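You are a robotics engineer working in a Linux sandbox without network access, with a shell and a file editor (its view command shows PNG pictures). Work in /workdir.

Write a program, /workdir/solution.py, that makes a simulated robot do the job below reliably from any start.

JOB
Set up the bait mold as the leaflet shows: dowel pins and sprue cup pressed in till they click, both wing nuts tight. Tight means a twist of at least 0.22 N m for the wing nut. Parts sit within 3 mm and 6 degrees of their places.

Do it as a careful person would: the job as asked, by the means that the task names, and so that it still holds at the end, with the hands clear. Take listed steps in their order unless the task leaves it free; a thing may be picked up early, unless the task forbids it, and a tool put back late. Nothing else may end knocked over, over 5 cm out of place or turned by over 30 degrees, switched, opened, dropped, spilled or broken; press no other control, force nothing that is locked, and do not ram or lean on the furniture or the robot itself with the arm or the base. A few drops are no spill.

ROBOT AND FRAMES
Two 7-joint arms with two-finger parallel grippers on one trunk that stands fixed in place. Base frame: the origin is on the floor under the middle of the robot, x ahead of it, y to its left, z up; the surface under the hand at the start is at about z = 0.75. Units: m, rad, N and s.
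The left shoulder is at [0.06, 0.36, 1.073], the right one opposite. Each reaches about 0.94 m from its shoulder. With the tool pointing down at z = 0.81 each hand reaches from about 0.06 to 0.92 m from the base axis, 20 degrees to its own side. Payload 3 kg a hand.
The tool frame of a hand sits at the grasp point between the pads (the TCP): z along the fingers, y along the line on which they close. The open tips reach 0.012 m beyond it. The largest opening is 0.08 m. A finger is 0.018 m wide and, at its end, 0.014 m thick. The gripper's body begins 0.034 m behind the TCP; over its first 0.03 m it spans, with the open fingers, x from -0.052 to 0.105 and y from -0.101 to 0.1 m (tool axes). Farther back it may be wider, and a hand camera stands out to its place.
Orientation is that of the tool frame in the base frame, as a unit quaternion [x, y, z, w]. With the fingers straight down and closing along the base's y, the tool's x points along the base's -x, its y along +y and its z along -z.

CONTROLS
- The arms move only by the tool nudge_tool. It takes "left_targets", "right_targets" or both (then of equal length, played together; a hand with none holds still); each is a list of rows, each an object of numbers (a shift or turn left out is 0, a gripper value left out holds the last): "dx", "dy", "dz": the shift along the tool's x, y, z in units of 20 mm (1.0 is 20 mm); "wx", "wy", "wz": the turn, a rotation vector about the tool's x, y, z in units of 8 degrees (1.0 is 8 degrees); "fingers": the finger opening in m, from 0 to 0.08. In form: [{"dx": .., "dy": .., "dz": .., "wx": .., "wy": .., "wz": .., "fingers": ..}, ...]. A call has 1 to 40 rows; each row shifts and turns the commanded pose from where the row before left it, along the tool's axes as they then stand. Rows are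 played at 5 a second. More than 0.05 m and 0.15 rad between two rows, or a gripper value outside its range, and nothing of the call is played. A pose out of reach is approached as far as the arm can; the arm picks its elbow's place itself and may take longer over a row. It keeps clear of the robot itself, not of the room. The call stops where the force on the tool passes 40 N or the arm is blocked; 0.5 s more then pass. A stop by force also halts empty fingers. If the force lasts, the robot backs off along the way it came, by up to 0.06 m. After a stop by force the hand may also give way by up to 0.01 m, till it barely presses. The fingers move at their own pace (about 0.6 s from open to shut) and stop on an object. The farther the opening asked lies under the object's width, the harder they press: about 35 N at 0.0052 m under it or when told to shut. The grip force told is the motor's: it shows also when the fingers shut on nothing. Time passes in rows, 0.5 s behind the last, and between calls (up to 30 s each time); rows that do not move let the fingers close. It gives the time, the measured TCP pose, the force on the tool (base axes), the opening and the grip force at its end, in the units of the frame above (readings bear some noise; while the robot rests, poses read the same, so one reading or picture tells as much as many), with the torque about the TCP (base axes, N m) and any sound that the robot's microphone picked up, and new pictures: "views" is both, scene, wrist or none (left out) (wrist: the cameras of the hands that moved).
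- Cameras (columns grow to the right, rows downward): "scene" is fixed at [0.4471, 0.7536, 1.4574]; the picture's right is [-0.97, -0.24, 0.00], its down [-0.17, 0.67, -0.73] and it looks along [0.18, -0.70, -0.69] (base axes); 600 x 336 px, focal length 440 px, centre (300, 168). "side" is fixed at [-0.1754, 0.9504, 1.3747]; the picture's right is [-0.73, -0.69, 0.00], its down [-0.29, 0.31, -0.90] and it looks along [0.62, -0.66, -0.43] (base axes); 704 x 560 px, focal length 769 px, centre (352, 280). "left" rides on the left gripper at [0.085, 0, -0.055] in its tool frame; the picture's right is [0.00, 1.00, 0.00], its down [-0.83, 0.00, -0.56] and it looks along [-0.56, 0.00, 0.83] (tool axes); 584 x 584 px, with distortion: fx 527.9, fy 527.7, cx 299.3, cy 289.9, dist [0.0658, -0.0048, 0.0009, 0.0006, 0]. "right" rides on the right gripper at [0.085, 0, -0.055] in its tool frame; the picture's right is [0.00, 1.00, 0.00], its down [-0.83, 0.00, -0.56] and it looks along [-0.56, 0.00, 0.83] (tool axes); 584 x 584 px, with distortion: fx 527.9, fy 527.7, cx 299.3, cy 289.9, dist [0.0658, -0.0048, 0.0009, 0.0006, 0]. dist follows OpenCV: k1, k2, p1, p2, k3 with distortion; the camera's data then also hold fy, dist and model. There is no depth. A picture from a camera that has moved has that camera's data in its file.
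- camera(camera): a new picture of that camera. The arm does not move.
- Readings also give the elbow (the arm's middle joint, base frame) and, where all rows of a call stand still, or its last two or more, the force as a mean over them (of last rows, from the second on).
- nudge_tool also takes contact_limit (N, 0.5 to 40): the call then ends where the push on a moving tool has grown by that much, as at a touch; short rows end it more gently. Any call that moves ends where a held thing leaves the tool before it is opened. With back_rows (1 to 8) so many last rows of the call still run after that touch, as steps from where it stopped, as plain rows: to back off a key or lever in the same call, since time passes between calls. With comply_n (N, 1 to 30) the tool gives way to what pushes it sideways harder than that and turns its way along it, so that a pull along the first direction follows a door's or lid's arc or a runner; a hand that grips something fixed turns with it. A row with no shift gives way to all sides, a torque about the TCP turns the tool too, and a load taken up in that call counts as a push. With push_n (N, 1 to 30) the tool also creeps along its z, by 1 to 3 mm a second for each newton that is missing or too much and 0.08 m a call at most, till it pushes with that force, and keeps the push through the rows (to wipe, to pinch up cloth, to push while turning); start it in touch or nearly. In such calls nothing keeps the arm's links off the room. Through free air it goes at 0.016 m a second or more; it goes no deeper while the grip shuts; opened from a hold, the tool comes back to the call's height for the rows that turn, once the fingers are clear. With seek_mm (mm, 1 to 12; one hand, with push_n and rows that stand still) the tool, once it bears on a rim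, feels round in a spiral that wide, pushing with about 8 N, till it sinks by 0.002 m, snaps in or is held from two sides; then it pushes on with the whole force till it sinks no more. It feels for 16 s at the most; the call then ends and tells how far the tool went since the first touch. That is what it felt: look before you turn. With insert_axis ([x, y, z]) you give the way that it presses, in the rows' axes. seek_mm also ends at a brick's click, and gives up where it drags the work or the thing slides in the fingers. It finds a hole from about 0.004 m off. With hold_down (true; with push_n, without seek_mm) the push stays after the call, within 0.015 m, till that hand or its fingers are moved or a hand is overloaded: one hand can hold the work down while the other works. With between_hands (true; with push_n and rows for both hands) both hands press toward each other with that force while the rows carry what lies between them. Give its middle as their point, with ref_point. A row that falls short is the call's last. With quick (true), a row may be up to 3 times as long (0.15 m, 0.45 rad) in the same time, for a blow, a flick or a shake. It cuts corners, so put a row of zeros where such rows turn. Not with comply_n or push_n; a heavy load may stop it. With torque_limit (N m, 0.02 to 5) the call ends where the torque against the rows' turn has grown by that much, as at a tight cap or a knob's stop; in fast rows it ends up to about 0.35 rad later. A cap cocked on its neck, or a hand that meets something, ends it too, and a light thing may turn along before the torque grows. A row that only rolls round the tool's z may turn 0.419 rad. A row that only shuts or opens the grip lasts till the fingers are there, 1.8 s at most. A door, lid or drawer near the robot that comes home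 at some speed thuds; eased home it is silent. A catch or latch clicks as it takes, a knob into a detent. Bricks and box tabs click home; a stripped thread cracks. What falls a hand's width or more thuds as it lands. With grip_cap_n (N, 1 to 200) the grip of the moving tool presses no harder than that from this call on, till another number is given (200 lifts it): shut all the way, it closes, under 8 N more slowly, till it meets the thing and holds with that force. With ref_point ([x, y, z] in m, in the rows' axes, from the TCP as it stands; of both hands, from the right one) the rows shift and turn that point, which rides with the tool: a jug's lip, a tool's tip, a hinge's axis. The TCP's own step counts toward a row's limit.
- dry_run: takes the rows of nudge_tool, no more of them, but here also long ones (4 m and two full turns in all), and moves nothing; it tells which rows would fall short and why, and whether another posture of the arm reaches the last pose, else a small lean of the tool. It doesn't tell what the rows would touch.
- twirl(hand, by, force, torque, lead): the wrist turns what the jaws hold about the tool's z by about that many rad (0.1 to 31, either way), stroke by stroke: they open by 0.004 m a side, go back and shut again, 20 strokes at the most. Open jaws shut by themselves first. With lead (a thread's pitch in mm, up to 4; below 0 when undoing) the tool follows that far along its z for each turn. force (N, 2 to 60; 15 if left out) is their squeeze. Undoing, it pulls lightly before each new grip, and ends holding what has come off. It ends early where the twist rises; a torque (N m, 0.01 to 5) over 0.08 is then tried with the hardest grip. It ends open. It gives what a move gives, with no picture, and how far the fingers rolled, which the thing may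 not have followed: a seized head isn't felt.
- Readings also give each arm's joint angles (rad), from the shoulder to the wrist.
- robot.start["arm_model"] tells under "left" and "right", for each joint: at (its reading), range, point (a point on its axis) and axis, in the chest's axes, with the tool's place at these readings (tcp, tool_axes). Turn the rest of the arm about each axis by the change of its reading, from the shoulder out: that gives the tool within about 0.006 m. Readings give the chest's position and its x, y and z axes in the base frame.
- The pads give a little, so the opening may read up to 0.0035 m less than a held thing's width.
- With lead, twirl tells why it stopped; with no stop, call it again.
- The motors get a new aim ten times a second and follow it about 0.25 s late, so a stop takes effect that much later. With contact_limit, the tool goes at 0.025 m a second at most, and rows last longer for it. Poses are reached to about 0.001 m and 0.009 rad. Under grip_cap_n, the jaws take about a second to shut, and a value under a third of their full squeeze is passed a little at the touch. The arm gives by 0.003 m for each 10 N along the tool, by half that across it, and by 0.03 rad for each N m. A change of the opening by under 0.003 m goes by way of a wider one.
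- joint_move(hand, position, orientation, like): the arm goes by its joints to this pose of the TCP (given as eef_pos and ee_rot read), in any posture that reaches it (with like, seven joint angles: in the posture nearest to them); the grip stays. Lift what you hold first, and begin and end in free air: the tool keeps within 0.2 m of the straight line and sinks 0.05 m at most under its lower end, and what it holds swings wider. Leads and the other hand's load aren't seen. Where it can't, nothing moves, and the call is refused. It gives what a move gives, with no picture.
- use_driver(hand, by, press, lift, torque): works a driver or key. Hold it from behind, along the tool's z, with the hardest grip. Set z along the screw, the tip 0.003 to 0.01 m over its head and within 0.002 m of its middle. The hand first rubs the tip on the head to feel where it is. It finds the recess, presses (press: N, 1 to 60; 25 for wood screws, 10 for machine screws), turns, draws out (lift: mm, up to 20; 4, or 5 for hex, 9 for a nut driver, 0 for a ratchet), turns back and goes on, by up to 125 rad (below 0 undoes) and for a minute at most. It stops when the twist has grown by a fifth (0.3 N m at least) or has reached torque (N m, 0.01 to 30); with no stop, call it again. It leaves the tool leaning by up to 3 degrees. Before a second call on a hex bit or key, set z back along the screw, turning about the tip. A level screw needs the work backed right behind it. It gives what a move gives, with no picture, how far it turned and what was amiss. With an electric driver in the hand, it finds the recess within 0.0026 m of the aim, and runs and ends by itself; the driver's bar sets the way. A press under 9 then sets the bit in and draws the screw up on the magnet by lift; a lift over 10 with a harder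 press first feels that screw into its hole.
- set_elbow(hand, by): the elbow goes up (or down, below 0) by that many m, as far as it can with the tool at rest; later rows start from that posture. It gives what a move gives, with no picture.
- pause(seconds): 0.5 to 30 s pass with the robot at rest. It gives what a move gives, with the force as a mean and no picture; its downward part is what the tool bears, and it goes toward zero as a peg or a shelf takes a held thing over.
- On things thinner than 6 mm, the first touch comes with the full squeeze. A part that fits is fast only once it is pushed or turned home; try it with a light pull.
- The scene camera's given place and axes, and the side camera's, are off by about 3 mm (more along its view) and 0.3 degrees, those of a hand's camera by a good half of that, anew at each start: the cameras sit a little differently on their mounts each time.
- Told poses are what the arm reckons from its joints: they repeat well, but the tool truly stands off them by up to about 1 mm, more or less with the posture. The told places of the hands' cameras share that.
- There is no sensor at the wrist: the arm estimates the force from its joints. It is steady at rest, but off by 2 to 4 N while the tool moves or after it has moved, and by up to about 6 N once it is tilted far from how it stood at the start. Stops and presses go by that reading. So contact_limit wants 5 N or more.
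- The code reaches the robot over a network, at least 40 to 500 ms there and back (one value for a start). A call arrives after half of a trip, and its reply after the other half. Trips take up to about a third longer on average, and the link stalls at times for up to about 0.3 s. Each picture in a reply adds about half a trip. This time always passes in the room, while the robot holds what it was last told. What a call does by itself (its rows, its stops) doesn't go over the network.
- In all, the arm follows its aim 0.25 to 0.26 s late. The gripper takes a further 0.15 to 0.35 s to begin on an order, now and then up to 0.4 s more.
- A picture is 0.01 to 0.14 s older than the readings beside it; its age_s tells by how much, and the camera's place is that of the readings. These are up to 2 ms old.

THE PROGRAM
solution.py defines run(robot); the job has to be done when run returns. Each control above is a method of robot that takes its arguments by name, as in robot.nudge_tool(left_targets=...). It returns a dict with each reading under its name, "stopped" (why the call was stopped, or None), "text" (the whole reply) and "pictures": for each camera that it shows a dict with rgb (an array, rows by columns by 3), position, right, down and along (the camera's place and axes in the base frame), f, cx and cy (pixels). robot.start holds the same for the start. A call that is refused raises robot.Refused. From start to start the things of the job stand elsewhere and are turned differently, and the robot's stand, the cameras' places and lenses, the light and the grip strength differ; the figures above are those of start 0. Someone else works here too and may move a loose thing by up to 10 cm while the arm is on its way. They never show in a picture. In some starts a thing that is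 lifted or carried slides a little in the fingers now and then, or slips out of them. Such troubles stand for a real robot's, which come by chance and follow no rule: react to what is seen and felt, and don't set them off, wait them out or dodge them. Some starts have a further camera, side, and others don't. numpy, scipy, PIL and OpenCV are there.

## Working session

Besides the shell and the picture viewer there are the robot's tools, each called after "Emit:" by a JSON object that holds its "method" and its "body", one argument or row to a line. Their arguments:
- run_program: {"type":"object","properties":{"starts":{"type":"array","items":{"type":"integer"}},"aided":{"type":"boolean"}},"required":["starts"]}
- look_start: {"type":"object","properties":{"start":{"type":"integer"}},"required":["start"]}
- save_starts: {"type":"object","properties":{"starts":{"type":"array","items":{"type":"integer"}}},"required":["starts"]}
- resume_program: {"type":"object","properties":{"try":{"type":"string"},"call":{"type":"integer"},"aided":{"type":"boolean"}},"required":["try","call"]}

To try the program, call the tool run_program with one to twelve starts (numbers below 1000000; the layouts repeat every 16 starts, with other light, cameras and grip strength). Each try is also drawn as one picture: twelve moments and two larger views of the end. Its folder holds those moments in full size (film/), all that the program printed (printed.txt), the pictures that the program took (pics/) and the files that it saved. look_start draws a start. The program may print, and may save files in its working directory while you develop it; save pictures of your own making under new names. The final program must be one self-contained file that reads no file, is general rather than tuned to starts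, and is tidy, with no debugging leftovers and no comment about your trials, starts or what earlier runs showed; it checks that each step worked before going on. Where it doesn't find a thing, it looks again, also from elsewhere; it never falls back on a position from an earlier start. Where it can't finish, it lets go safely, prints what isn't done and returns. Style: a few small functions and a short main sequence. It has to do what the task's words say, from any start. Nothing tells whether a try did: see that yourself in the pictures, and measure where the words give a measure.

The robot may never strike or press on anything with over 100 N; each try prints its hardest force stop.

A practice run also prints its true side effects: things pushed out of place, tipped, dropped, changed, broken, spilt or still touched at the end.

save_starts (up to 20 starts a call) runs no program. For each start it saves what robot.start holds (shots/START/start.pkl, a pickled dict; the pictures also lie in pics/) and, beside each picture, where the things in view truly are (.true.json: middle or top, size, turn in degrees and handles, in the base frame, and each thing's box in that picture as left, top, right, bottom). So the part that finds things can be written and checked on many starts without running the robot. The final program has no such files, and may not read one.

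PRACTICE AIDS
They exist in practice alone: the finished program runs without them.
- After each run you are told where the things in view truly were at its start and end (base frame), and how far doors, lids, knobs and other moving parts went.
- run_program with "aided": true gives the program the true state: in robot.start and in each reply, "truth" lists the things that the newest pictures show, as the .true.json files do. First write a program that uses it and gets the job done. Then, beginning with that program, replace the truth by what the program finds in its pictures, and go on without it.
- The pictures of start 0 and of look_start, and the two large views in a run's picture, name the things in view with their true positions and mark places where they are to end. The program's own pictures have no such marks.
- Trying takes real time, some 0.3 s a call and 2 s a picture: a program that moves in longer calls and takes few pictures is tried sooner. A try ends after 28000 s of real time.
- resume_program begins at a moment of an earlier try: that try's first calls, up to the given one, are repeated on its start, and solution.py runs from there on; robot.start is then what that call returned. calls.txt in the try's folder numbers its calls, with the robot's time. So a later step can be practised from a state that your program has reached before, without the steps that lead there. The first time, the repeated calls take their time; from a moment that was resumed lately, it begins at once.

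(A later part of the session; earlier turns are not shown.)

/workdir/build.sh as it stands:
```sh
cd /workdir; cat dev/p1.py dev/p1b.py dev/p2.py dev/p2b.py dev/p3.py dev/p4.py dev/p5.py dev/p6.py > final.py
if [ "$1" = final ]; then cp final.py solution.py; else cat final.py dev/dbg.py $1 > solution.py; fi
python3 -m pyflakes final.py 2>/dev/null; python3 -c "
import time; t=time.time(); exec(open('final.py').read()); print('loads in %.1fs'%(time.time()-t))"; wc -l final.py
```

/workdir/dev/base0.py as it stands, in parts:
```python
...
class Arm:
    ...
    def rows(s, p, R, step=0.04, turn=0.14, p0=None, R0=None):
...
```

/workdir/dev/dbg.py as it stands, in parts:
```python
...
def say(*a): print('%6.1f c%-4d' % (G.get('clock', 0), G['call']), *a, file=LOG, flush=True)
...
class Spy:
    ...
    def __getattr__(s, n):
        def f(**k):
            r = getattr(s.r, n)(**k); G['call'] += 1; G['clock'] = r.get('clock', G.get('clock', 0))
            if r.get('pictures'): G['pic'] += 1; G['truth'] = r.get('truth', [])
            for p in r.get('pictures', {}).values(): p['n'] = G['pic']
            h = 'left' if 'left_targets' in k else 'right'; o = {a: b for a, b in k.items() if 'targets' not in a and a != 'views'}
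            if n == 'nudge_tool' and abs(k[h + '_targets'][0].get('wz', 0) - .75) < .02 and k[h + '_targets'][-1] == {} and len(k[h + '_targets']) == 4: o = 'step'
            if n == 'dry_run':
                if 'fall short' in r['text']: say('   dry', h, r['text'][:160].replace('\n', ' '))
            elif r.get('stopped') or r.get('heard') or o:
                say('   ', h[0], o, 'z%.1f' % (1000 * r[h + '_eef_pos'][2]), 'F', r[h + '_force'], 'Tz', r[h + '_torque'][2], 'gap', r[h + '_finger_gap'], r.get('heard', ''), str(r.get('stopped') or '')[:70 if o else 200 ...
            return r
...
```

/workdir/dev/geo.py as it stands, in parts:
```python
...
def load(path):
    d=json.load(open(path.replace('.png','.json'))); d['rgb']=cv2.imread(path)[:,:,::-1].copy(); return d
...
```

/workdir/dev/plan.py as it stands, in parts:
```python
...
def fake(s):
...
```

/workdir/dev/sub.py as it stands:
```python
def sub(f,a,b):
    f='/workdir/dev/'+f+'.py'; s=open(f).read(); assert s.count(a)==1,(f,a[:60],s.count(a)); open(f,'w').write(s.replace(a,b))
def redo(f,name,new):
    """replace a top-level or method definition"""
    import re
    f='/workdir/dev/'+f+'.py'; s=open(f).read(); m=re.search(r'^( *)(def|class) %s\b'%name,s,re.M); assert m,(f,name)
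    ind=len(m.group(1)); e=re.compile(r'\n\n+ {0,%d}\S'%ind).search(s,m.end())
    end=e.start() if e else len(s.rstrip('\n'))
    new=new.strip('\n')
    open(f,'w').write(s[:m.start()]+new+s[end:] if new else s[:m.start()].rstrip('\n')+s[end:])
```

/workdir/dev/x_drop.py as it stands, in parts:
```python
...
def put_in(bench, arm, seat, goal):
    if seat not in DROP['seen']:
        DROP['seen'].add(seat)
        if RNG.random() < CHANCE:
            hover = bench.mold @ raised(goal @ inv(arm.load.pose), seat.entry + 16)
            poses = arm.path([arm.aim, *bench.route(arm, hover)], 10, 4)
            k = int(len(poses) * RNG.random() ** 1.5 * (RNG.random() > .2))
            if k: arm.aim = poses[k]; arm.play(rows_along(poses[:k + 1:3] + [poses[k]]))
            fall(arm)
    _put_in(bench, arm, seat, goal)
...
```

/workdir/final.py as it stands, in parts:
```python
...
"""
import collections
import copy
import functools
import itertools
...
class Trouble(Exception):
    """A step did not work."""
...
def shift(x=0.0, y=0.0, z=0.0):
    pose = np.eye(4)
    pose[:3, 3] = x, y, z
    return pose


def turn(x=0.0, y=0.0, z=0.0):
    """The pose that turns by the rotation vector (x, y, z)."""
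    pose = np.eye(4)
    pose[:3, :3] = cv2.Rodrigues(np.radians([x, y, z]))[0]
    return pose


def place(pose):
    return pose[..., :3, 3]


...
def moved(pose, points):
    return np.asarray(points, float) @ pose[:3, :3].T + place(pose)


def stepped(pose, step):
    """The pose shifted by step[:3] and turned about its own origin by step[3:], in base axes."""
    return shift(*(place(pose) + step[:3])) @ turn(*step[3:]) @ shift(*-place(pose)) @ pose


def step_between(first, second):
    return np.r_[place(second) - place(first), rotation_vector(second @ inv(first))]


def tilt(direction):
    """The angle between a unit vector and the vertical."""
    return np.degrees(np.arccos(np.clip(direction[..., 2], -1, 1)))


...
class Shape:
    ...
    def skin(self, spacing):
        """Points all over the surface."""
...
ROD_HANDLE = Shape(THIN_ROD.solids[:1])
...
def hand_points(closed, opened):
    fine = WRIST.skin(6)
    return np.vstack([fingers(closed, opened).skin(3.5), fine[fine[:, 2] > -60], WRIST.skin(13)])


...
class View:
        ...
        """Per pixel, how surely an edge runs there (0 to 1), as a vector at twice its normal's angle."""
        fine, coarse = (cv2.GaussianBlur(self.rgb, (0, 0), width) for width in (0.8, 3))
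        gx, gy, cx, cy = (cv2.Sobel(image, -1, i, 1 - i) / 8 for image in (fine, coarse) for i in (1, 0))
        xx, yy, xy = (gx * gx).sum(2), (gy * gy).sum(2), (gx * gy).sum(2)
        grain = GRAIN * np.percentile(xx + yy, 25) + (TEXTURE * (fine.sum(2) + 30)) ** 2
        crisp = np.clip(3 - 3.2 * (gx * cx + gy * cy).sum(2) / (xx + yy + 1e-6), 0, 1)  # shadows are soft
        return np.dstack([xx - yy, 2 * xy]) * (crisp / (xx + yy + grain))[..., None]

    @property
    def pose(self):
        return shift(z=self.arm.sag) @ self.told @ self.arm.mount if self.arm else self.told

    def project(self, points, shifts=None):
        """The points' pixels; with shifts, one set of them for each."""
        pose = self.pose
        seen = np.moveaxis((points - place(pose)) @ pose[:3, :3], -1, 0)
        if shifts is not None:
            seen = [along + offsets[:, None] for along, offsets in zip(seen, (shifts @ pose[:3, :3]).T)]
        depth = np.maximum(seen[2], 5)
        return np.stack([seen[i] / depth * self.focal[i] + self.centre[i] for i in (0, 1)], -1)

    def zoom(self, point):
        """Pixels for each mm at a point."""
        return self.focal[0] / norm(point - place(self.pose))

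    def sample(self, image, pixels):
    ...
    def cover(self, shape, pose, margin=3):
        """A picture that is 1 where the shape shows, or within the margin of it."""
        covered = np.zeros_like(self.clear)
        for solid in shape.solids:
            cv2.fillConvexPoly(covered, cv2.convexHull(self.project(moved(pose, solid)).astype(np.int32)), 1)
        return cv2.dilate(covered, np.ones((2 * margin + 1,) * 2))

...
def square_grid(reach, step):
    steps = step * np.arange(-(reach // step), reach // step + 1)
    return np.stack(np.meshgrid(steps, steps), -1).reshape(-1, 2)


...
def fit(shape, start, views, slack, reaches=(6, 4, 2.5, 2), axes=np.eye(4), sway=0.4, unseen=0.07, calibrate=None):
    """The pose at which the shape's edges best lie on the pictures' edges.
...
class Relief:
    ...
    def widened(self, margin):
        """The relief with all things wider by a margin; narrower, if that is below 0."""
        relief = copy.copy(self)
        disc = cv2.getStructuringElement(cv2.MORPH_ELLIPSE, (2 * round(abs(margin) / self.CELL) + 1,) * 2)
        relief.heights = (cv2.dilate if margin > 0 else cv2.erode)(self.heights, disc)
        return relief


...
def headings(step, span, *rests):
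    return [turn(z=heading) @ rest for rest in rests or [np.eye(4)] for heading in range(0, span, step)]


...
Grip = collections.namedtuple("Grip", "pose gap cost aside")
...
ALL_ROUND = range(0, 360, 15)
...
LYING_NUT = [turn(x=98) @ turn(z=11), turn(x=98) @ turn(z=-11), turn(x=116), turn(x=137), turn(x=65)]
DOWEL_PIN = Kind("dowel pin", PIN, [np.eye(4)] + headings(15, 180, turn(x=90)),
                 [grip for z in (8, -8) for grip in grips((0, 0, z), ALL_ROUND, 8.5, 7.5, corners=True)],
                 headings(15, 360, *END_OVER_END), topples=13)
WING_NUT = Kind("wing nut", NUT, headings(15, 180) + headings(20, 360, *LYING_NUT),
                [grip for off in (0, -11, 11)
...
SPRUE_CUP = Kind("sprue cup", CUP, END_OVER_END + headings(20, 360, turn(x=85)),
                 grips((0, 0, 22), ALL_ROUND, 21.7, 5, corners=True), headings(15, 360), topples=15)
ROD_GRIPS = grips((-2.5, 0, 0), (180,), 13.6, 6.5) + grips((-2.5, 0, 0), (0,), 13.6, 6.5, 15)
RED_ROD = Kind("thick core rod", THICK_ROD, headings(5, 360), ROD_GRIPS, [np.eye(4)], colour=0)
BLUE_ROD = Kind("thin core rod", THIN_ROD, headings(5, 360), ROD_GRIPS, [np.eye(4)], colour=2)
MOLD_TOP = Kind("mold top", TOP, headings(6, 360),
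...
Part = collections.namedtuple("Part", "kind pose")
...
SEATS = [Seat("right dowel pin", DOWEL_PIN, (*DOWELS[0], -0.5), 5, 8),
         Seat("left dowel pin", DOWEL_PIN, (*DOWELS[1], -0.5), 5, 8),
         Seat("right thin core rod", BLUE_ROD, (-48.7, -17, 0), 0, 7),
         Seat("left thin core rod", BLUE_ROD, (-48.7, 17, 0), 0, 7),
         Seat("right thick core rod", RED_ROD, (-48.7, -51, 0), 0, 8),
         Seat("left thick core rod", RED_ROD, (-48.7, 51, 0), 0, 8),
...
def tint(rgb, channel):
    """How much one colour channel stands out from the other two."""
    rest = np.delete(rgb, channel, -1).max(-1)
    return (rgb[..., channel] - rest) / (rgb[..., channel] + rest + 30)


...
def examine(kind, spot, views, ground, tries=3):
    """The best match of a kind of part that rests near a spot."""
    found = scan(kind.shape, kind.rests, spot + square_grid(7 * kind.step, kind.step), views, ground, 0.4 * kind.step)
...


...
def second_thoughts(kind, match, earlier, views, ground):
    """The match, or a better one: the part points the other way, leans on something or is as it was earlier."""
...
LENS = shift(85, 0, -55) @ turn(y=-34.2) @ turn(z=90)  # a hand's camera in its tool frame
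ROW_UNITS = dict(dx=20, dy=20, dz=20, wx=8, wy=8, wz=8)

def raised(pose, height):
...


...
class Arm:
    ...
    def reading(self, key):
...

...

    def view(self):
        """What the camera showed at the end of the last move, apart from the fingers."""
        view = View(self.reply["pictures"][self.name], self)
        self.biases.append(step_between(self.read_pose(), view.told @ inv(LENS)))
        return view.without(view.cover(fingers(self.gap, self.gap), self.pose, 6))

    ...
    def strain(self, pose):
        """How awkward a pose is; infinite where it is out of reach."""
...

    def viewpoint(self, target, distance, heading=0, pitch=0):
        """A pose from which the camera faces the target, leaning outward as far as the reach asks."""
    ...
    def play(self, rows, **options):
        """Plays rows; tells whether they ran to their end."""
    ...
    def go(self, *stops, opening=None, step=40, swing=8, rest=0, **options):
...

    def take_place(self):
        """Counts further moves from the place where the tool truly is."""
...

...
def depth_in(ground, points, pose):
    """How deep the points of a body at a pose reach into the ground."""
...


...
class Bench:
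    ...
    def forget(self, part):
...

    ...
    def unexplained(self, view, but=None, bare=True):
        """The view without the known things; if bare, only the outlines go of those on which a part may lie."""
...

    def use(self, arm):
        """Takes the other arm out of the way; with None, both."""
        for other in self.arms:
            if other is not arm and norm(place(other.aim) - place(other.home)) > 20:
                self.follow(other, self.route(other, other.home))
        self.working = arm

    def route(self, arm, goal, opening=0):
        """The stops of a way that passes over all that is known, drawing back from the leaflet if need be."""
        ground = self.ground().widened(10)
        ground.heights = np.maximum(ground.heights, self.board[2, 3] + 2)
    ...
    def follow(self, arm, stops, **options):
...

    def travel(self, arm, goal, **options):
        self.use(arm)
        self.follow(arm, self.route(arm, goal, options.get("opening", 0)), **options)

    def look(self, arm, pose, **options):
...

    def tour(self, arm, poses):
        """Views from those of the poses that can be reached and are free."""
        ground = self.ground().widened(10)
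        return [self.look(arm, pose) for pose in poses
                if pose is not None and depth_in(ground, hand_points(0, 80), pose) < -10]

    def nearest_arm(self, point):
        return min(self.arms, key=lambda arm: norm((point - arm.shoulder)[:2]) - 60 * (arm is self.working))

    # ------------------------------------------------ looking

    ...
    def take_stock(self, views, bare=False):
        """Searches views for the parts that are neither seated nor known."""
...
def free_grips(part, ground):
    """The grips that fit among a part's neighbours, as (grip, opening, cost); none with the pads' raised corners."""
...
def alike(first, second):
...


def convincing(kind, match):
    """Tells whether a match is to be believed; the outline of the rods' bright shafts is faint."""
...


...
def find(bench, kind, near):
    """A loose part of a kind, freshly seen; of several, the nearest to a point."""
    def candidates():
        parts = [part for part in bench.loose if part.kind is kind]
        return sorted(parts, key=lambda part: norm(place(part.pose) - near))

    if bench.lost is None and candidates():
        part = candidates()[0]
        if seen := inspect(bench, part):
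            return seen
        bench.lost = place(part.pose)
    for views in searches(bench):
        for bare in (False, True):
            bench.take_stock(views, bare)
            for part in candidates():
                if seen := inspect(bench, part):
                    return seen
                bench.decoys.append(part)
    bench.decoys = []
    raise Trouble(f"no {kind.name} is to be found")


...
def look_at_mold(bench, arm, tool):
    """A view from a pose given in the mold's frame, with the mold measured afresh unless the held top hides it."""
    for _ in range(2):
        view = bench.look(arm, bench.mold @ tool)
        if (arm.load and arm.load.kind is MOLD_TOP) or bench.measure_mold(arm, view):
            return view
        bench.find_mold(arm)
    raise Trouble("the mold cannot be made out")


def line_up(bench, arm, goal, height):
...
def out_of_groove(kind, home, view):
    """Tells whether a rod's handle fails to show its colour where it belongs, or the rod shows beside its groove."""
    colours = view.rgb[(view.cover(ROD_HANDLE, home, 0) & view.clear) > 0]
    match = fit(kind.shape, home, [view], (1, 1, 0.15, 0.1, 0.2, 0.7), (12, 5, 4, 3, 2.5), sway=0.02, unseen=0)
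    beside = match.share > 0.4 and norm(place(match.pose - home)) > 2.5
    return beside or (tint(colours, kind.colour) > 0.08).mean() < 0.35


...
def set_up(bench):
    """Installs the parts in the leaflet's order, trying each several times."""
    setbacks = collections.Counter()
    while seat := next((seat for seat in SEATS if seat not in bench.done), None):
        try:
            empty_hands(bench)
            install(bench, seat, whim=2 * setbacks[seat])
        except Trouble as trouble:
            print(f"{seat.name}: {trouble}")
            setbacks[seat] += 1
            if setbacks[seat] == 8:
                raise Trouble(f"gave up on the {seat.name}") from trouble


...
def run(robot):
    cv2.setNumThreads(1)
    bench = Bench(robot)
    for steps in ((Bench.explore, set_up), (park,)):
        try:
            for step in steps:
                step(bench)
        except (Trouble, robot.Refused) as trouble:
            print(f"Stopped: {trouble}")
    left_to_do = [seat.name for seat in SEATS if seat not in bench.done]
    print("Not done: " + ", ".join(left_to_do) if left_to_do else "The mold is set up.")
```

```bash
cd /workdir
for s in 114 25 11; do echo "## $s"; grep -E "DROP|second_thoughts.*rod|TROUBLE|=====|check e" runs/026_start$s/log.txt | grep -B5 -A1 -m2 -E "no way|groove" | cut -c1-190; done; echo '## 110';  awk '/===== left thin core rod/{f=1} f' runs/026_start110/log.txt | grep -E "DROP|second_thoughts.*rod|TROUBLE|choose|in_the|contact" | head -24 | cut -c1-190
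```

```text
## 114
 801.5 c279  check e56 m80/0.35 [590.   63.4 786.4] t0 y1 d[ 0.3 -2.1 -0.   0.   0.   0.9] vs re rod [ 1.4 -3.1  0.4] t0
 801.5 c279  check e57 m347/0.70 [589.4  -3.1 786.5] t0 y0 d[-0.3 -0.6  0.1 -0.  -0.1  0.2] vs re rod [ 0.8 -2.   0.6] t0
 801.5 c279  ===== left thick core rod
 866.9 c288  second_thoughts thick core rod 1v e58 m125/0.66 [598.   43.4 796.5] t1 y5 d[ 0.4  0.5 -0.1 -0.   0.7 -0.2] vs re rod [ 1.3 -0.1  2.1] t161 
 872.0 c289  second_thoughts thick core rod 2v e59 m264/0.59 [597.9  43.5 796.5] t2 y4 d[ 0.4  0.5 -0.  -0.1  2.2 -0.6] vs re rod [ 1.2 -0.2  1.4] t161 
 872.0 c289  TROUBLE there is no way to take hold of the thick core rod
 872.0 c289  ===== left thick core rod
 877.5 c290  second_thoughts thick core rod 1v e60 m129/0.65 [597.8  43.8 796.1] t1 y5 d[-0.1  0.3 -0.1 -0.1  0.8 -0.2] vs re rod [1.1 0.3 1.7] t161 
 882.6 c291  second_thoughts thick core rod 2v e61 m257/0.56 [597.7  43.7 796.2] t2 y4 d[-0.2  0.2  0.  -0.1  2.1 -0.5] vs re rod [0.9 0.  1.2] t161 
 882.6 c291  TROUBLE there is no way to take hold of the thick core rod
 882.6 c291  ===== left thick core rod
## 25
 452.0 c192  ===== right thick core rod
 472.6 c196  second_thoughts thick core rod 1v e40 m167/0.61 [557.5 233.9 776.5] t1 y-0 d[ 0.2 -0.2 -0.  -0.  -1.5 -0. ] vs re rod [-1.1 -0.1  0.3] t0 
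 477.4 c197  second_thoughts thick core rod 2v e41 m306/0.58 [557.2 233.8 776.6] t1 y0 d[-0.1 -0.3  0.1 -0.  -1.3  5.3] vs re rod [-1.4 -0.1  0.3] t0 
 510.4 c217  check e46 m99/0.33 [538.2 -16.2 785.7] t0 y1 d[ 0.4  0.9  0.   0.  -0.   0.6] vs re rod [-0.4  1.2 -0.3] t0
 510.4 c217  check e47 m48/0.33 [538.1  17.5 785.7] t0 y-0 d[ 0.4  0.6  0.  -0.  -0.  -0.1] vs re rod [-0.5  0.5 -0.3] t0
 510.4 c217  TROUBLE the left thin core rod does not lie in its groove
 510.4 c217  ===== left thin core rod
 517.3 c218  second_thoughts thin core rod 1v e48 m105/0.50 [549.5   5.2 792.3] t1 y-2 d[-0.7 -1.7  0.1 -0.  -0.9  2.6] vs re rod [ 0.9 -0.1 -1.2] t114 
 522.2 c219  second_thoughts thin core rod 2v e49 m149/0.40 [549.    4.9 791.9] t0 y-0 d[ 1.3  0.5 -0.  -0.1 -0.3 -0.3] vs re rod [ 0.4  0.8 -2. ] t114 
 522.2 c219  TROUBLE there is no way to take hold of the thin core rod
 522.2 c219  ===== left thin core rod
## 11
 382.1 c149  DROP thick core rod [653.1 180.1 829.5] t1 y0
 384.6 c151  TROUBLE the thick core rod slipped out of the fingers (test)
 386.9 c153  ===== right thick core rod
 407.4 c157  second_thoughts thick core rod 1v e39 m102/0.65 [661.5 166.5 775.7] t16 y-0 d[ 1.2  0.  -2.6  0.4 -1.7 -0.9] vs re rod [ 1.4 -2.7 -2.6] t129 
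 411.9 c158  second_thoughts thick core rod 2v e40 m222/0.64 [659.1 166.3 780. ] t18 y0 d[-0.9  0.4 -0.9  1.2 -1.4 -2. ] vs re rod [-1.1 -2.7  1.1] t129 
 411.9 c158  TROUBLE there is no way to take hold of the thick core rod
 411.9 c158  ===== right thick core rod
 417.6 c159  second_thoughts thick core rod 1v e41 m93/0.63 [661.3 166.4 776.3] t16 y-0 d[ 1.3  0.  -2.3  0.2 -1.6 -0.9] vs re rod [ 1.2 -2.8 -2.2] t129 
 422.2 c160  second_thoughts thick core rod 2v e42 m216/0.63 [659.7 166.  778.7] t17 y0 d[-1.6 -0.3  2.3  1.1  0.4  0.5] vs re rod [-0.5 -2.8 -0.1] t129 
 422.2 c160  TROUBLE there is no way to take hold of the thick core rod
 422.2 c160  ===== right thick core rod
## 110
 810.0 c279  second_thoughts thin core rod 1v e51 m115/0.56 [559.4 177.6 776.7] t0 y-0 d[-0.1  0.1 -0.1 -0.  -0.5 -0. ] vs re rod [ 0.8 -0.4  1. ] t0 
 816.4 c281  second_thoughts thin core rod 2v e52 m313/0.59 [559.4 177.5 776.8] t0 y0 d[-0.2 -0.  -0.  -0.  -0.5  0. ] vs re rod [ 0.8 -0.5  1. ] t0 
 818.6 c284  choose thin core rod -> left gap 14 open 23 pick lean 0 head -180; put lean 0 head 180 goal [540.6 -83.6 787.1] t0 y-0 
 829.6 c288      l {'contact_limit': 6} z785.9 F [-0.2, 0.0, 1.1] Tz 0.03 gap 0.0228  
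 831.3 c289      l {'contact_limit': 6} z783.0 F [0.2, -0.8, 1.0] Tz 0.0 gap 0.0228  
 835.9 c292  DROP thin core rod [557.4 129.3 829.5] t0 y0
 839.1 c294  TROUBLE the thin core rod slipped out of the fingers (test)
1057.7 c336  second_thoughts thin core rod 1v e54 m161/0.62 [558.  103.1 780. ] t0 y4 d[-0.2  1.   0.1 -0.1  0.4  3.8] vs re rod [ 3.3 -0.9 -2.2] t143 
1064.0 c338  second_thoughts thin core rod 2v e55 m333/0.62 [556.4 102.6 782.1] t2 y4 d[ 0.8  0.5  0.1 -0.   1.8 -0.9] vs re rod [ 1.8 -1.3 -0.8] t143 
1064.0 c338  choose thin core rod -> None 
1066.2 c341  choose thin core rod -> left gap 14 open 32 pick lean 2 head -176; put lean 0 head 180 goal [540.6 -83.6 787.1] t0 y-0 
1066.2 c341  in_the_way thick core rod [559.1 133.4 778.1] t0 y-0 
1072.8 c343  second_thoughts thick core rod 1v e56 m152/0.56 [559.4 133.6 778.1] t1 y-0 d[ 0.4  0.2 -0.  -0.  -1.4 -0. ] vs re rod [ 0.8 -0.4  1.8] t0 
1079.1 c345  second_thoughts thick core rod 2v e57 m304/0.59 [559.5 133.6 778.1] t1 y0 d[ 0.4  0.2  0.   0.  -1.3  0.1] vs re rod [ 0.9 -0.3  1.8] t0 
1079.1 c345  choose thick core rod -> None 
1097.6 c355      l {'contact_limit': 6} z797.2 F [-0.4, 0.6, 1.7] Tz -0.06 gap 0.032  stopped in row 9 (left hand): the force on the tool changed by as much
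1098.6 c356  TROUBLE the fingers met something above the thin core rod
1106.9 c358  second_thoughts thin core rod 1v e59 m165/0.60 [556.8 110.8 781.9] t1 y1 d[ 0.5  0.2 -0.1  0.   0.6 -4.2] vs re rod [ 2.2 -0.8  0.6] t90 
1113.4 c360  second_thoughts thin core rod 2v e60 m306/0.57 [556.1 110.3 782.1] t2 y2 d[-0.2 -0.4  0.1  0.   1.6 -3.3] vs re rod [ 1.4 -0.9  0.3] t90 
1113.4 c360  choose thin core rod -> None 
1115.7 c363  choose thin core rod -> left gap 14 open 32 pick lean 2 head -178; put lean 0 head 180 goal [540.6 -83.6 787.1] t0 y-0 
1115.7 c363  in_the_way dowel pin [560.7  86.5 779.6] t90 y89 
1122.2 c365  second_thoughts dowel pin 1v e61 m12/0.40 [550.8  95.4 793.9] t90 y-1 d[ 0.1 -1.1  0.  -0.   0.  -1.4] vs re rod [-33.2 -16.6  12.9] t90 
1128.5 c367  second_thoughts dowel pin 2v e62 m65/0.44 [561.6  87.7 776.4] t90 y88 d[ 1.  -1.4  0.1  0.   0.1 13.3] vs re rod [-26.4  -3.3  -0.6] t24 
```

```bash
cd /workdir
cat > solution.py <<'EOF'
import numpy as np
from scipy.spatial.transform import Rotation
np.set_printoptions(suppress=True, precision=3, linewidth=200)
def show(tag, r):
    print(tag, r['clock'], np.array(r['right_eef_pos']), np.array(r['right_ee_rot']), 'q', np.array(r['right_joint angles']).round(2), r.get('stopped'), [k for k in r if 'reach' in k or 'short' in k], [l[:260] for l in r['text'].split('\n') if 'reach' in l or 'command' in l])
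def base(r, v): return dict(zip(('dx', 'dy', 'dz'), map(float, Rotation.from_quat(r['right_ee_rot']).inv().apply(v) / 20)))
def run(robot):
    r = robot.start; show('now', r)
    r = robot.nudge_tool(right_targets=[{}] * 2); show('still', r)
    for i in range(5):
        r = robot.nudge_tool(right_targets=[base(r, [0, 0, 30])] * 2); show('up', r)
    r = robot.nudge_tool(right_targets=[{}] * 2); show('still', r)
    for i in range(3):
        r = robot.nudge_tool(right_targets=[base(r, [-25, -25, 10])] * 4); show('back', r)
EOF
```

```text
(no output)
```

Emit:
{"method": "resume_program", "body": {
  "try": "026_start110",
  "call": 113,
  "aided": true
}}

```text
start 110: the program ran to its end; ended at 322 s after 10 calls; force stops 0; side effects: none; picture: runs/028_start110/film.png
truly, at the start (base frame, m): thick core rod middle [0.588, 0.134, 0.777], turned -90.0 degrees; thin core rod middle [0.588, 0.178, 0.776], turned -90.0 degrees; thin core rod middle [0.588, 0.046, 0.776], turned -90.0 degrees; thick core rod middle [0.588, 0.09, 0.777], turned -90.0 degrees; mold top middle [0.728, -0.1, 0.786], turned -90.0 degrees; dowel pin middle [0.45, -0.212, 0.762], turned -47.0 degrees; dowel pin middle [0.708, -0.243, 0.772], turned -98.0 degrees; wing nut middle [0.5, -0.209, 0.771], turned -89.0 degrees; wing nut middle [0.657, -0.434, 0.761], turned -9.0 degrees; sprue cup middle [0.446, -0.071, 0.764], turned -178.0 degrees; bait mold middle [0.591, -0.1, 0.786], turned -90.0 degrees; mold work board middle [0.633, -0.1, 0.762], turned -90.0 degrees
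truly, at the end (base frame, m): thick core rod middle [0.588, 0.134, 0.777], turned -90.0 degrees; thin core rod middle [0.588, 0.178, 0.776], turned -90.0 degrees; thin core rod middle [0.588, 0.046, 0.776], turned -90.0 degrees; thick core rod middle [0.588, 0.09, 0.777], turned -90.0 degrees; mold top middle [0.728, -0.1, 0.786], turned -90.0 degrees; dowel pin middle [0.583, -0.251, 0.772], turned 72.0 degrees; dowel pin middle [0.611, -0.18, 0.785], turned -63.0 degrees; wing nut middle [0.5, -0.209, 0.771], turned -89.0 degrees; wing nut middle [0.657, -0.434, 0.761], turned -9.0 degrees; sprue cup middle [0.446, -0.071, 0.764], turned -178.0 degrees; bait mold middle [0.591, -0.1, 0.786], turned -90.0 degrees; mold work board middle [0.633, -0.1, 0.762], turned -90.0 degrees
.077  0.138] q [-0.01  0.69  0.18  1.74 -2.84 -0.57  1.72] None ['right hand out of reach, approached as far as the arm can'] ['right hand out of reach, approached as far as the arm can: row 1 (row 1: joint 5, 6 at its end (1 is at the shoulder); short by 0.021 m and 0.0 rad)']
up 312.8 [ 0.571 -0.211  0.835] [-0.595  0.787  0.076  0.143] q [-0.01  0.67  0.18  1.76 -2.83 -0.57  1.72] None ['right hand out of reach, approached as far as the arm can'] ['right hand out of reach, approached as far as the arm can: row 1 (row 1: joint 5, 6 at its end (1 is at the shoulder); short by 0.021 m and 0.0 rad)']
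up 313.9 [ 0.57  -0.211  0.845] [-0.593  0.788  0.073  0.146] q [-0.01  0.64  0.17  1.77 -2.83 -0.58  1.72] None ['right hand out of reach, approached as far as the arm can'] ['right hand out of reach, approached as far as the arm can: row 1 (row 1: joint 5, 6 at its end (1 is at the shoulder); short by 0.021 m and 0.017 rad)']
up 314.9 [ 0.569 -0.211  0.853] [-0.593  0.788  0.072  0.149] q [-0.01  0.62  0.18  1.79 -2.82 -0.58  1.72] None ['right hand out of reach, approached as far as the arm can'] ['right hand out of reach, approached as far as the arm can: row 1 (row 1: joint 5, 6 at its end (1 is at the shoulder); short by 0.021 m and 0.017 rad)']
up 316.0 [ 0.566 -0.211  0.862] [-0.59   0.79   0.066  0.153] q [-0.01  0.58  0.17  1.81 -2.82 -0.57  1.72] None ['right hand out of reach, approached as far as the arm can'] ['right hand out of reach, approached as far as the arm can: row 1 (row 1: joint 5, 6 at its end (1 is at the shoulder); short by 0.021 m and 0.017 rad)']
still 317.2 [ 0.567 -0.211  0.862] [-0.59   0.79   0.067  0.153] q [-0.01  0.58  0.17  1.81 -2.82 -0.57  1.72] None [] []
back 318.9 [ 0.467 -0.311  0.902] [-0.591  0.789  0.068  0.155] q [-0.26  0.26  0.13  2.26 -2.59 -0.56  1.26] None [] []
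back 320.7 [ 0.406 -0.371  0.924] [-0.591  0.789  0.067  0.154] q [-1.36  0.2   1.1   2.41 -2.86 -0.57  1.35] None ['right hand out of reach, approached as far as the arm can'] ['right hand out of reach, approached as far as the arm can: row 3 (row 3: joint 5, 6 at its end (1 is at the shoulder); short by 0.022 m and 0.0 rad)']
back 321.8 [ 0.397 -0.379  0.927] [-0.59   0.789  0.067  0.159] q [-1.5   0.19  1.21  2.44 -2.84 -0.58  1.3 ] None ['right hand out of reach, approached as far as the arm can'] ['right hand out of reach, approached as far as the arm can: row 1 (row 1: joint 5, 6 at its end (1 is at the shoulder); short by 0.025 m and 0.0 rad)']
```

```bash
cd /workdir; python3 - <<'EOF'
exec(open('dev/sub.py').read())
# --- arm
sub('p3','''ROW_UNITS = dict(''','''USUAL_POSTURE = [0, -0.9, 0, 2.7, 0, 1.3, 0]  # joint angles in rad
ROW_UNITS = dict(''')
sub('p3','''    def view(self):
''','''    @property
    def fell_short(self):
        return "out of reach" in self.reply["text"]

    @property
    def wrist_flipped(self):
        return abs(self.reading("joint angles")[4]) > 2

    def view(self):
''')
redo('p3','play','''
    def command(self, control, **arguments):
        try:
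            self.reply = control(**arguments)
        except self.robot.Refused as refusal:
            self.aim = self.pose
            raise Trouble(f"the {self.name} arm refused a move: {refusal}") from refusal
        self.clicks += any(sound in self.reply.get("heard", "") for sound in ("snap", "click"))

    def play(self, rows, **options):
        """Plays rows; tells whether they ran to their end."""
        for begin in range(0, len(rows), 40):
            given = {key: value for key, value in options.items() if key != "views" or begin + 40 >= len(rows)}
            self.command(self.robot.nudge_tool, **{f"{self.name}_targets": rows[begin:begin + 40]}, **given)
            if cut_short := self.reply["stopped"] or self.fell_short:
                self.aim = self.pose
                break
        if self.load and (self.gap < 3 or "left the tool" in str(self.reply["stopped"])):
            raise Trouble(f"the {self.load.kind.name} slipped out of the fingers")
        return not cut_short
''')
redo('p3','settle','''
    def unwind(self):
        """Draws the hand up and back as far as its joints allow, then takes it home into the usual posture."""
        for spot in (np.r_[place(self.aim)[:2], self.home[2, 3] - 100], place(self.home)):
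            for _ in range(16):
                self.go(shift(*(spot - place(self.aim))) @ self.aim)
                if not self.fell_short:
                    break
        self.command(self.robot.joint_move, hand=self.name, position=(place(self.home) / 1000).tolist(),
                     orientation=Rotation.from_matrix(self.home[:3, :3]).as_quat().tolist(), like=USUAL_POSTURE)
        self.aim = self.pose

    def settle(self, pose):
        """Goes to a pose close by and takes out what the arm is off it."""
        self.go(stepped(self.aim, step_between(self.pose, pose)), step=15)
        for _ in range(6):
            error = step_between(self.pose, pose)
            if norm(error[:2]) < 0.35 and abs(error[2]) < 0.8 and norm(error[3:]) < 0.3:
                break
            self.go(stepped(self.aim, 0.6 * error))
        if norm(step_between(self.pose, pose)) > 4:
            raise Trouble(f"the {self.name} hand does not get to its place")
''')
# --- bench
redo('p4','use','''
    def use(self, arm):
        """Takes the other arm out of the way; with None, both."""
        for other in self.arms:
            if other is not arm and norm(place(other.aim) - place(other.home)) > 20:
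                self.move(other, other.home)
        if arm and arm.wrist_flipped and not arm.load:
            arm.unwind()
        self.working = arm
''')
redo('p4','follow','''
    def move(self, arm, goal, **options):
        """Takes an arm to a pose; where its joints do not get there, once more from the usual posture."""
        for _ in range(2):
            if arm.go(*self.route(arm, goal, options.get("opening", 0)), step=30 if arm.load else 40, **options):
                if norm(place(arm.pose) - place(arm.aim)) > 1.5:
                    arm.take_place()
                return
            if not arm.fell_short:
                break
            arm.unwind()
        raise Trouble(f"the {arm.name} arm was stopped on its way")
''')
sub('p4','''        self.follow(arm, self.route(arm, goal, options.get("opening", 0)), **options)
''','''        self.move(arm, goal, **options)
''')
redo('p4','tour','''
    def tour(self, arm, poses):
        """Views from those of the poses that can be reached and are free."""
        ground, views = self.ground().widened(10), []
        for pose in poses:
            if pose is not None and depth_in(ground, hand_points(0, 80), pose) < -10:
                with contextlib.suppress(Trouble):
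                    views.append(self.look(arm, pose))
        return views
''')
sub('p1','import collections\n','import collections\nimport contextlib\n')
sub('p6','except (Trouble, robot.Refused) as trouble:','except Trouble as trouble:')
# --- grips
redo('p2b','grips','''
def grips(point, spins, gap, depth, cost=0, corners=False, frame=np.eye(4)):
    """Ways to pinch a part at a point: with the pads' middle, that far beyond the TCP, or with their corners."""
    pads = [(0, depth, 0)] + [(x, 9.8, 6) for x in (-6.8, 6.8) if corners]
    return [Grip(shift(*point) @ frame @ turn(z=spin) @ turn(y=pitch) @ shift(-x, 0, -z), gap, cost + extra, x)
            for spin in spins for pitch in range(0, 360, 5) for x, z, extra in pads]


def end_grips(middle, length):
    """Ways to pinch a lying pin or cup from end to end."""
    return grips((0, 0, middle), (0, 180), length - 1, 9.8, 15, corners=True, frame=turn(x=90))


def rod_grips(shaft):
    """A rod is best held by its handle, with the camera toward its tip; else with the fingertips, anywhere."""
    spots = [(-2.5, 13.6), (-8, 13.6)] + [(x, 2 * shaft - 1) for x in (35, 43, 51, 59, 67)]
    return [grip for spin, cost in ((180, 0), (0, 15))
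            for grip in grips((-2.5, 0, 0), (spin,), 13.6, 6.5, cost)
            + [tips for x, gap in spots for tips in grips((x, 0, 0), (spin,), gap, 9.5, 20 + cost / 5)]]
''')
sub('p2b','''                 [grip for z in (8, -8) for grip in grips((0, 0, z), ALL_ROUND, 8.5, 7.5, corners=True)],
''','''                 [grip for z in (8, -8) for grip in grips((0, 0, z), ALL_ROUND, 8.5, 7.5, corners=True)]
                 + end_grips(0, 25),
''')
sub('p2b','''                 grips((0, 0, 22), ALL_ROUND, 21.7, 5, corners=True), headings(15, 360), topples=15)
ROD_GRIPS = grips((-2.5, 0, 0), (180,), 13.6, 6.5) + grips((-2.5, 0, 0), (0,), 13.6, 6.5, 15)
''','''                 grips((0, 0, 22), ALL_ROUND, 21.7, 5, corners=True) + end_grips(14, 28), headings(15, 360), topples=15)
''')
sub('p2b','THICK_ROD, headings(5, 360), ROD_GRIPS,','THICK_ROD, headings(5, 360), rod_grips(5.5),')
sub('p2b','THIN_ROD, headings(5, 360), ROD_GRIPS,','THIN_ROD, headings(5, 360), rod_grips(4),')
# --- finding
redo('p6','inspect','''
def shows_colour(kind, pose, view):
    """Tells whether a rod's handle has its colour in a view."""
    colours = view.rgb[(view.cover(ROD_HANDLE, pose, 0) & view.clear) > 0]
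    return (tint(colours, kind.colour) > 0.08).sum() > 0.35 * len(colours)


def inspect(bench, part):
    """Looks closely at a part from one side after another till two views agree; gives it anew, or None."""
    spot, kind, ground = place(part.pose), part.kind, bench.ground(part)
    arm, views, pose, sure = bench.nearest_arm(spot), [], part.pose, False
    for heading in (0, -80, 60, -150):
        for view in bench.tour(arm, [arm.viewpoint(spot, 120 + 30 * kind.step, arm.side * heading, -10)]):
            views.append(bench.unexplained(view, but=part))
            match = second_thoughts(kind, examine(kind, spot[:2], views, ground, 6), pose, views, ground)
            sure, pose = convincing(kind, match) and alike(match.pose, pose), match.pose
        if len(views) > 1 and (sure or not convincing(kind, match)):
            break
    if kind.colour is not None:
        pose = pose @ turn(x=-np.degrees(np.arctan2(pose[2, 1], pose[2, 2])))  # a rod's roll does not show
        sure = sure and any(shows_colour(kind, pose, view) for view in views)
    bench.forget(part)
    if sure:
        bench.loose.append(Part(kind, pose))
    return bench.loose[-1] if sure else None
''')
sub('p6','''    colours = view.rgb[(view.cover(ROD_HANDLE, home, 0) & view.clear) > 0]
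    match = fit(kind.shape, home''','''    match = fit(kind.shape, home''')
sub('p6','''    return beside or (tint(colours, kind.colour) > 0.08).mean() < 0.35''','''    return beside or not shows_colour(kind, home, view)''')
sub('p6','''        for bare in (False, True):
            bench.take_stock(views, bare)
            for part in candidates():
                if seen := inspect(bench, part):
                    return seen
                bench.decoys.append(part)
''','''        for _ in range(2):
            bench.take_stock(views)
            bench.take_stock(views, bare=True)
            for part in candidates():
                if seen := inspect(bench, part):
                    return seen
                bench.decoys.append(part)
''')
EOF
sed -i "s/arm.aim = poses\[k\]; arm.play(rows_along(poses\[:k + 1:3\] + \[poses\[k\]\]))/arm.go(*poses[3:k:3], poses[k], step=30)/" dev/x_drop.py; grep -n "arm.go" dev/x_drop.py
python3 - <<'EOF'
s=open('/workdir/dev/dbg.py').read()
s=s.replace("            elif r.get('stopped') or r.get('heard') or o:","            elif n == 'joint_move': say('   JOINT_MOVE', k['hand'], r[k['hand'] + '_joint angles'])\n            elif 'out of reach' in r['text']: say('   SHORT', h, r[h + '_eef_pos'], r[h + '_joint angles'], [l[50:170] for l in r['text'].split('\\n') if 'out of reach' in l])\n            elif r.get('stopped') or r.get('heard') or o:")
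open('/workdir/dev/dbg.py','w').write(s)
EOF
bash build.sh; awk 'length>120' final.py
```

```text
10:    if load.kind is MOLD_TOP: arm.load = None; arm.go(raised(arm.aim, 15)); arm.load = load
20:            if k: arm.go(*poses[3:k:3], poses[k], step=30)
loads in 2.0s
1561 final.py
```

```bash
cd /workdir; cat > dev/drops.py <<'EOF'
# offline: is there a grip for parts dropped near the racks and on the mold?  python3 dev/drops.py kind count seed
exec(open('/workdir/dev/plan.py').read().split("if __name__")[0])
def rest(kind,xy,turns,ground):
    best_=None; com=np.array([22,0,0]) if kind.colour is not None else (kind.skin.min(0)+kind.skin.max(0))/2
    for t in turns:
        for d in square_grid(4,2):
            p=shift(*(np.r_[xy+d,0]-moved(t,com)))@t; p=raised(p,depth_in(ground,kind.skin,p)); h=moved(p,com)[2]+.05*norm(d)
            if best_ is None or h<best_[0]: best_=(h,p)
    return best_[1]
def scene(which,rng):
    b=fake(int(rng.choice([0,6,9,14,2,5])))
    n={'rod':rng.integers(2,6),'pin':rng.integers(0,2),'nut':rng.integers(7,9),'cup':9}[which]
    for seat in SEATS[:n+1]:
        part=min((p for p in b.loose if p.kind is seat.kind),key=lambda p:norm(place(p.pose)-moved(b.mold,seat.spot))); b.forget(part)
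        if seat is not SEATS[n]: b.seated[seat]=shift(*seat.spot)
    u=rng.random(); com=np.array([22,0,0])*(which=='rod')
    xy=((1-u)*moved(part.pose,com)+u*moved(b.mold,seat.spot+com))[:2]+rng.normal(size=2)*(5 if which=='rod' else 20)
    h=turn(z=rng.normal()*10 if which=='rod' else rng.random()*360)
    if which=='rod': turns=[h@turn(y=a) for a in range(-24,25,3)]
    elif which=='nut': turns=[h@LYING_NUT[rng.integers(3)]]
    else: turns=[h@turn(x=90 if which=='pin' else 85)]
    part=Part(seat.kind,rest(seat.kind,xy,turns,b.ground())); b.loose.append(part); return b,seat,part
if __name__=='__main__' and sys.argv[0].endswith('drops.py'):
  which=sys.argv[1]; bad=0; N=int(sys.argv[2])
  for i in range(N):
    b,seat,part=scene(which,np.random.default_rng(int(sys.argv[3])+i)); t=time.time()
    g=b.ground(part); f=[x for x in free_grips(part,g) if min(a.strain(part.pose@x[0].pose) for a in b.arms)<np.inf]
    if not f:
        bad+=1; f2=list(free_grips(part,b.ground(*b.loose))); f3=list(free_grips(part,g.widened(-2)))
        print(i,seat.name,moved(inv(b.mold),place(part.pose)),'t%.0f'%tilt(part.pose[:3,2]),'head %.0f'%np.degrees(np.arctan2(part.pose[1,0],part.pose[0,0])),'fixed-only',len(f2),'brush',len(f3),flush=True)
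  print(which,'no free grip:',bad,'of',N)
EOF
export OMP_NUM_THREADS=1 OPENBLAS_NUM_THREADS=1; (timeout 500 python3 dev/drops.py rod 80 0 > /tmp/a; timeout 200 python3 dev/drops.py cup 50 0 >> /tmp/a) & (timeout 280 python3 dev/drops.py pin 60 0; timeout 280 python3 dev/drops.py nut 60 0) > /tmp/b; wait; cat /tmp/a /tmp/b
```

```text
6 right thick core rod [-35.7 103.  -10.3] t0 head 14 fixed-only 0 brush 0
20 left thin core rod [-28.7 252.2  -8.9] t6 head -5 fixed-only 282 brush 11
34 right thin core rod [-30.6 114.5 -11.1] t3 head -2 fixed-only 0 brush 0
rod no free grip: 3 of 80
cup no free grip: 0 of 50
33 right dowel pin [  11.3 -106.8  -13.7] t90 head 129 fixed-only 0 brush 0
52 right dowel pin [-48.4 -38.7 -21.5] t90 head -11 fixed-only 0 brush 8
pin no free grip: 2 of 60
5 left wing nut [  17.  -103.    21.9] t98 head 140 fixed-only 0 brush 16
9 right wing nut [ 14.4 -84.7  24.9] t116 head -30 fixed-only 0 brush 28
16 right wing nut [-63. -62. -18.] t98 head 6 fixed-only 0 brush 0
17 right wing nut [-76.3 -67.5 -15.4] t116 head 139 fixed-only 0 brush 3
18 left wing nut [ -14.4 -181.5  -18. ] t98 head -155 fixed-only 0 brush 0
20 right wing nut [-69.9 -83.3 -18. ] t98 head 24 fixed-only 0 brush 0
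24 right wing nut [  -6.8 -134.2  -16.5] t98 head -153 fixed-only 0 brush 0
31 right wing nut [-60.1 -64.2 -16.9] t98 head 13 fixed-only 0 brush 0
44 right wing nut [-26.7  25.6  22.3] t98 head -53 fixed-only 0 brush 21
46 right wing nut [ -56.2 -116.7  -15.4] t116 head 31 fixed-only 0 brush 0
47 left wing nut [ -22.  -151.4  -15.4] t116 head 115 fixed-only 0 brush 9
48 left wing nut [ 62.3 -91.  -16.1] t98 head -48 fixed-only 0 brush 0
51 right wing nut [   7.8 -143.9  -18. ] t98 head 80 fixed-only 0 brush 0
53 left wing nut [  14.1 -215.1  -15.4] t116 head -120 fixed-only 0 brush 40
nut no free grip: 14 of 60
```

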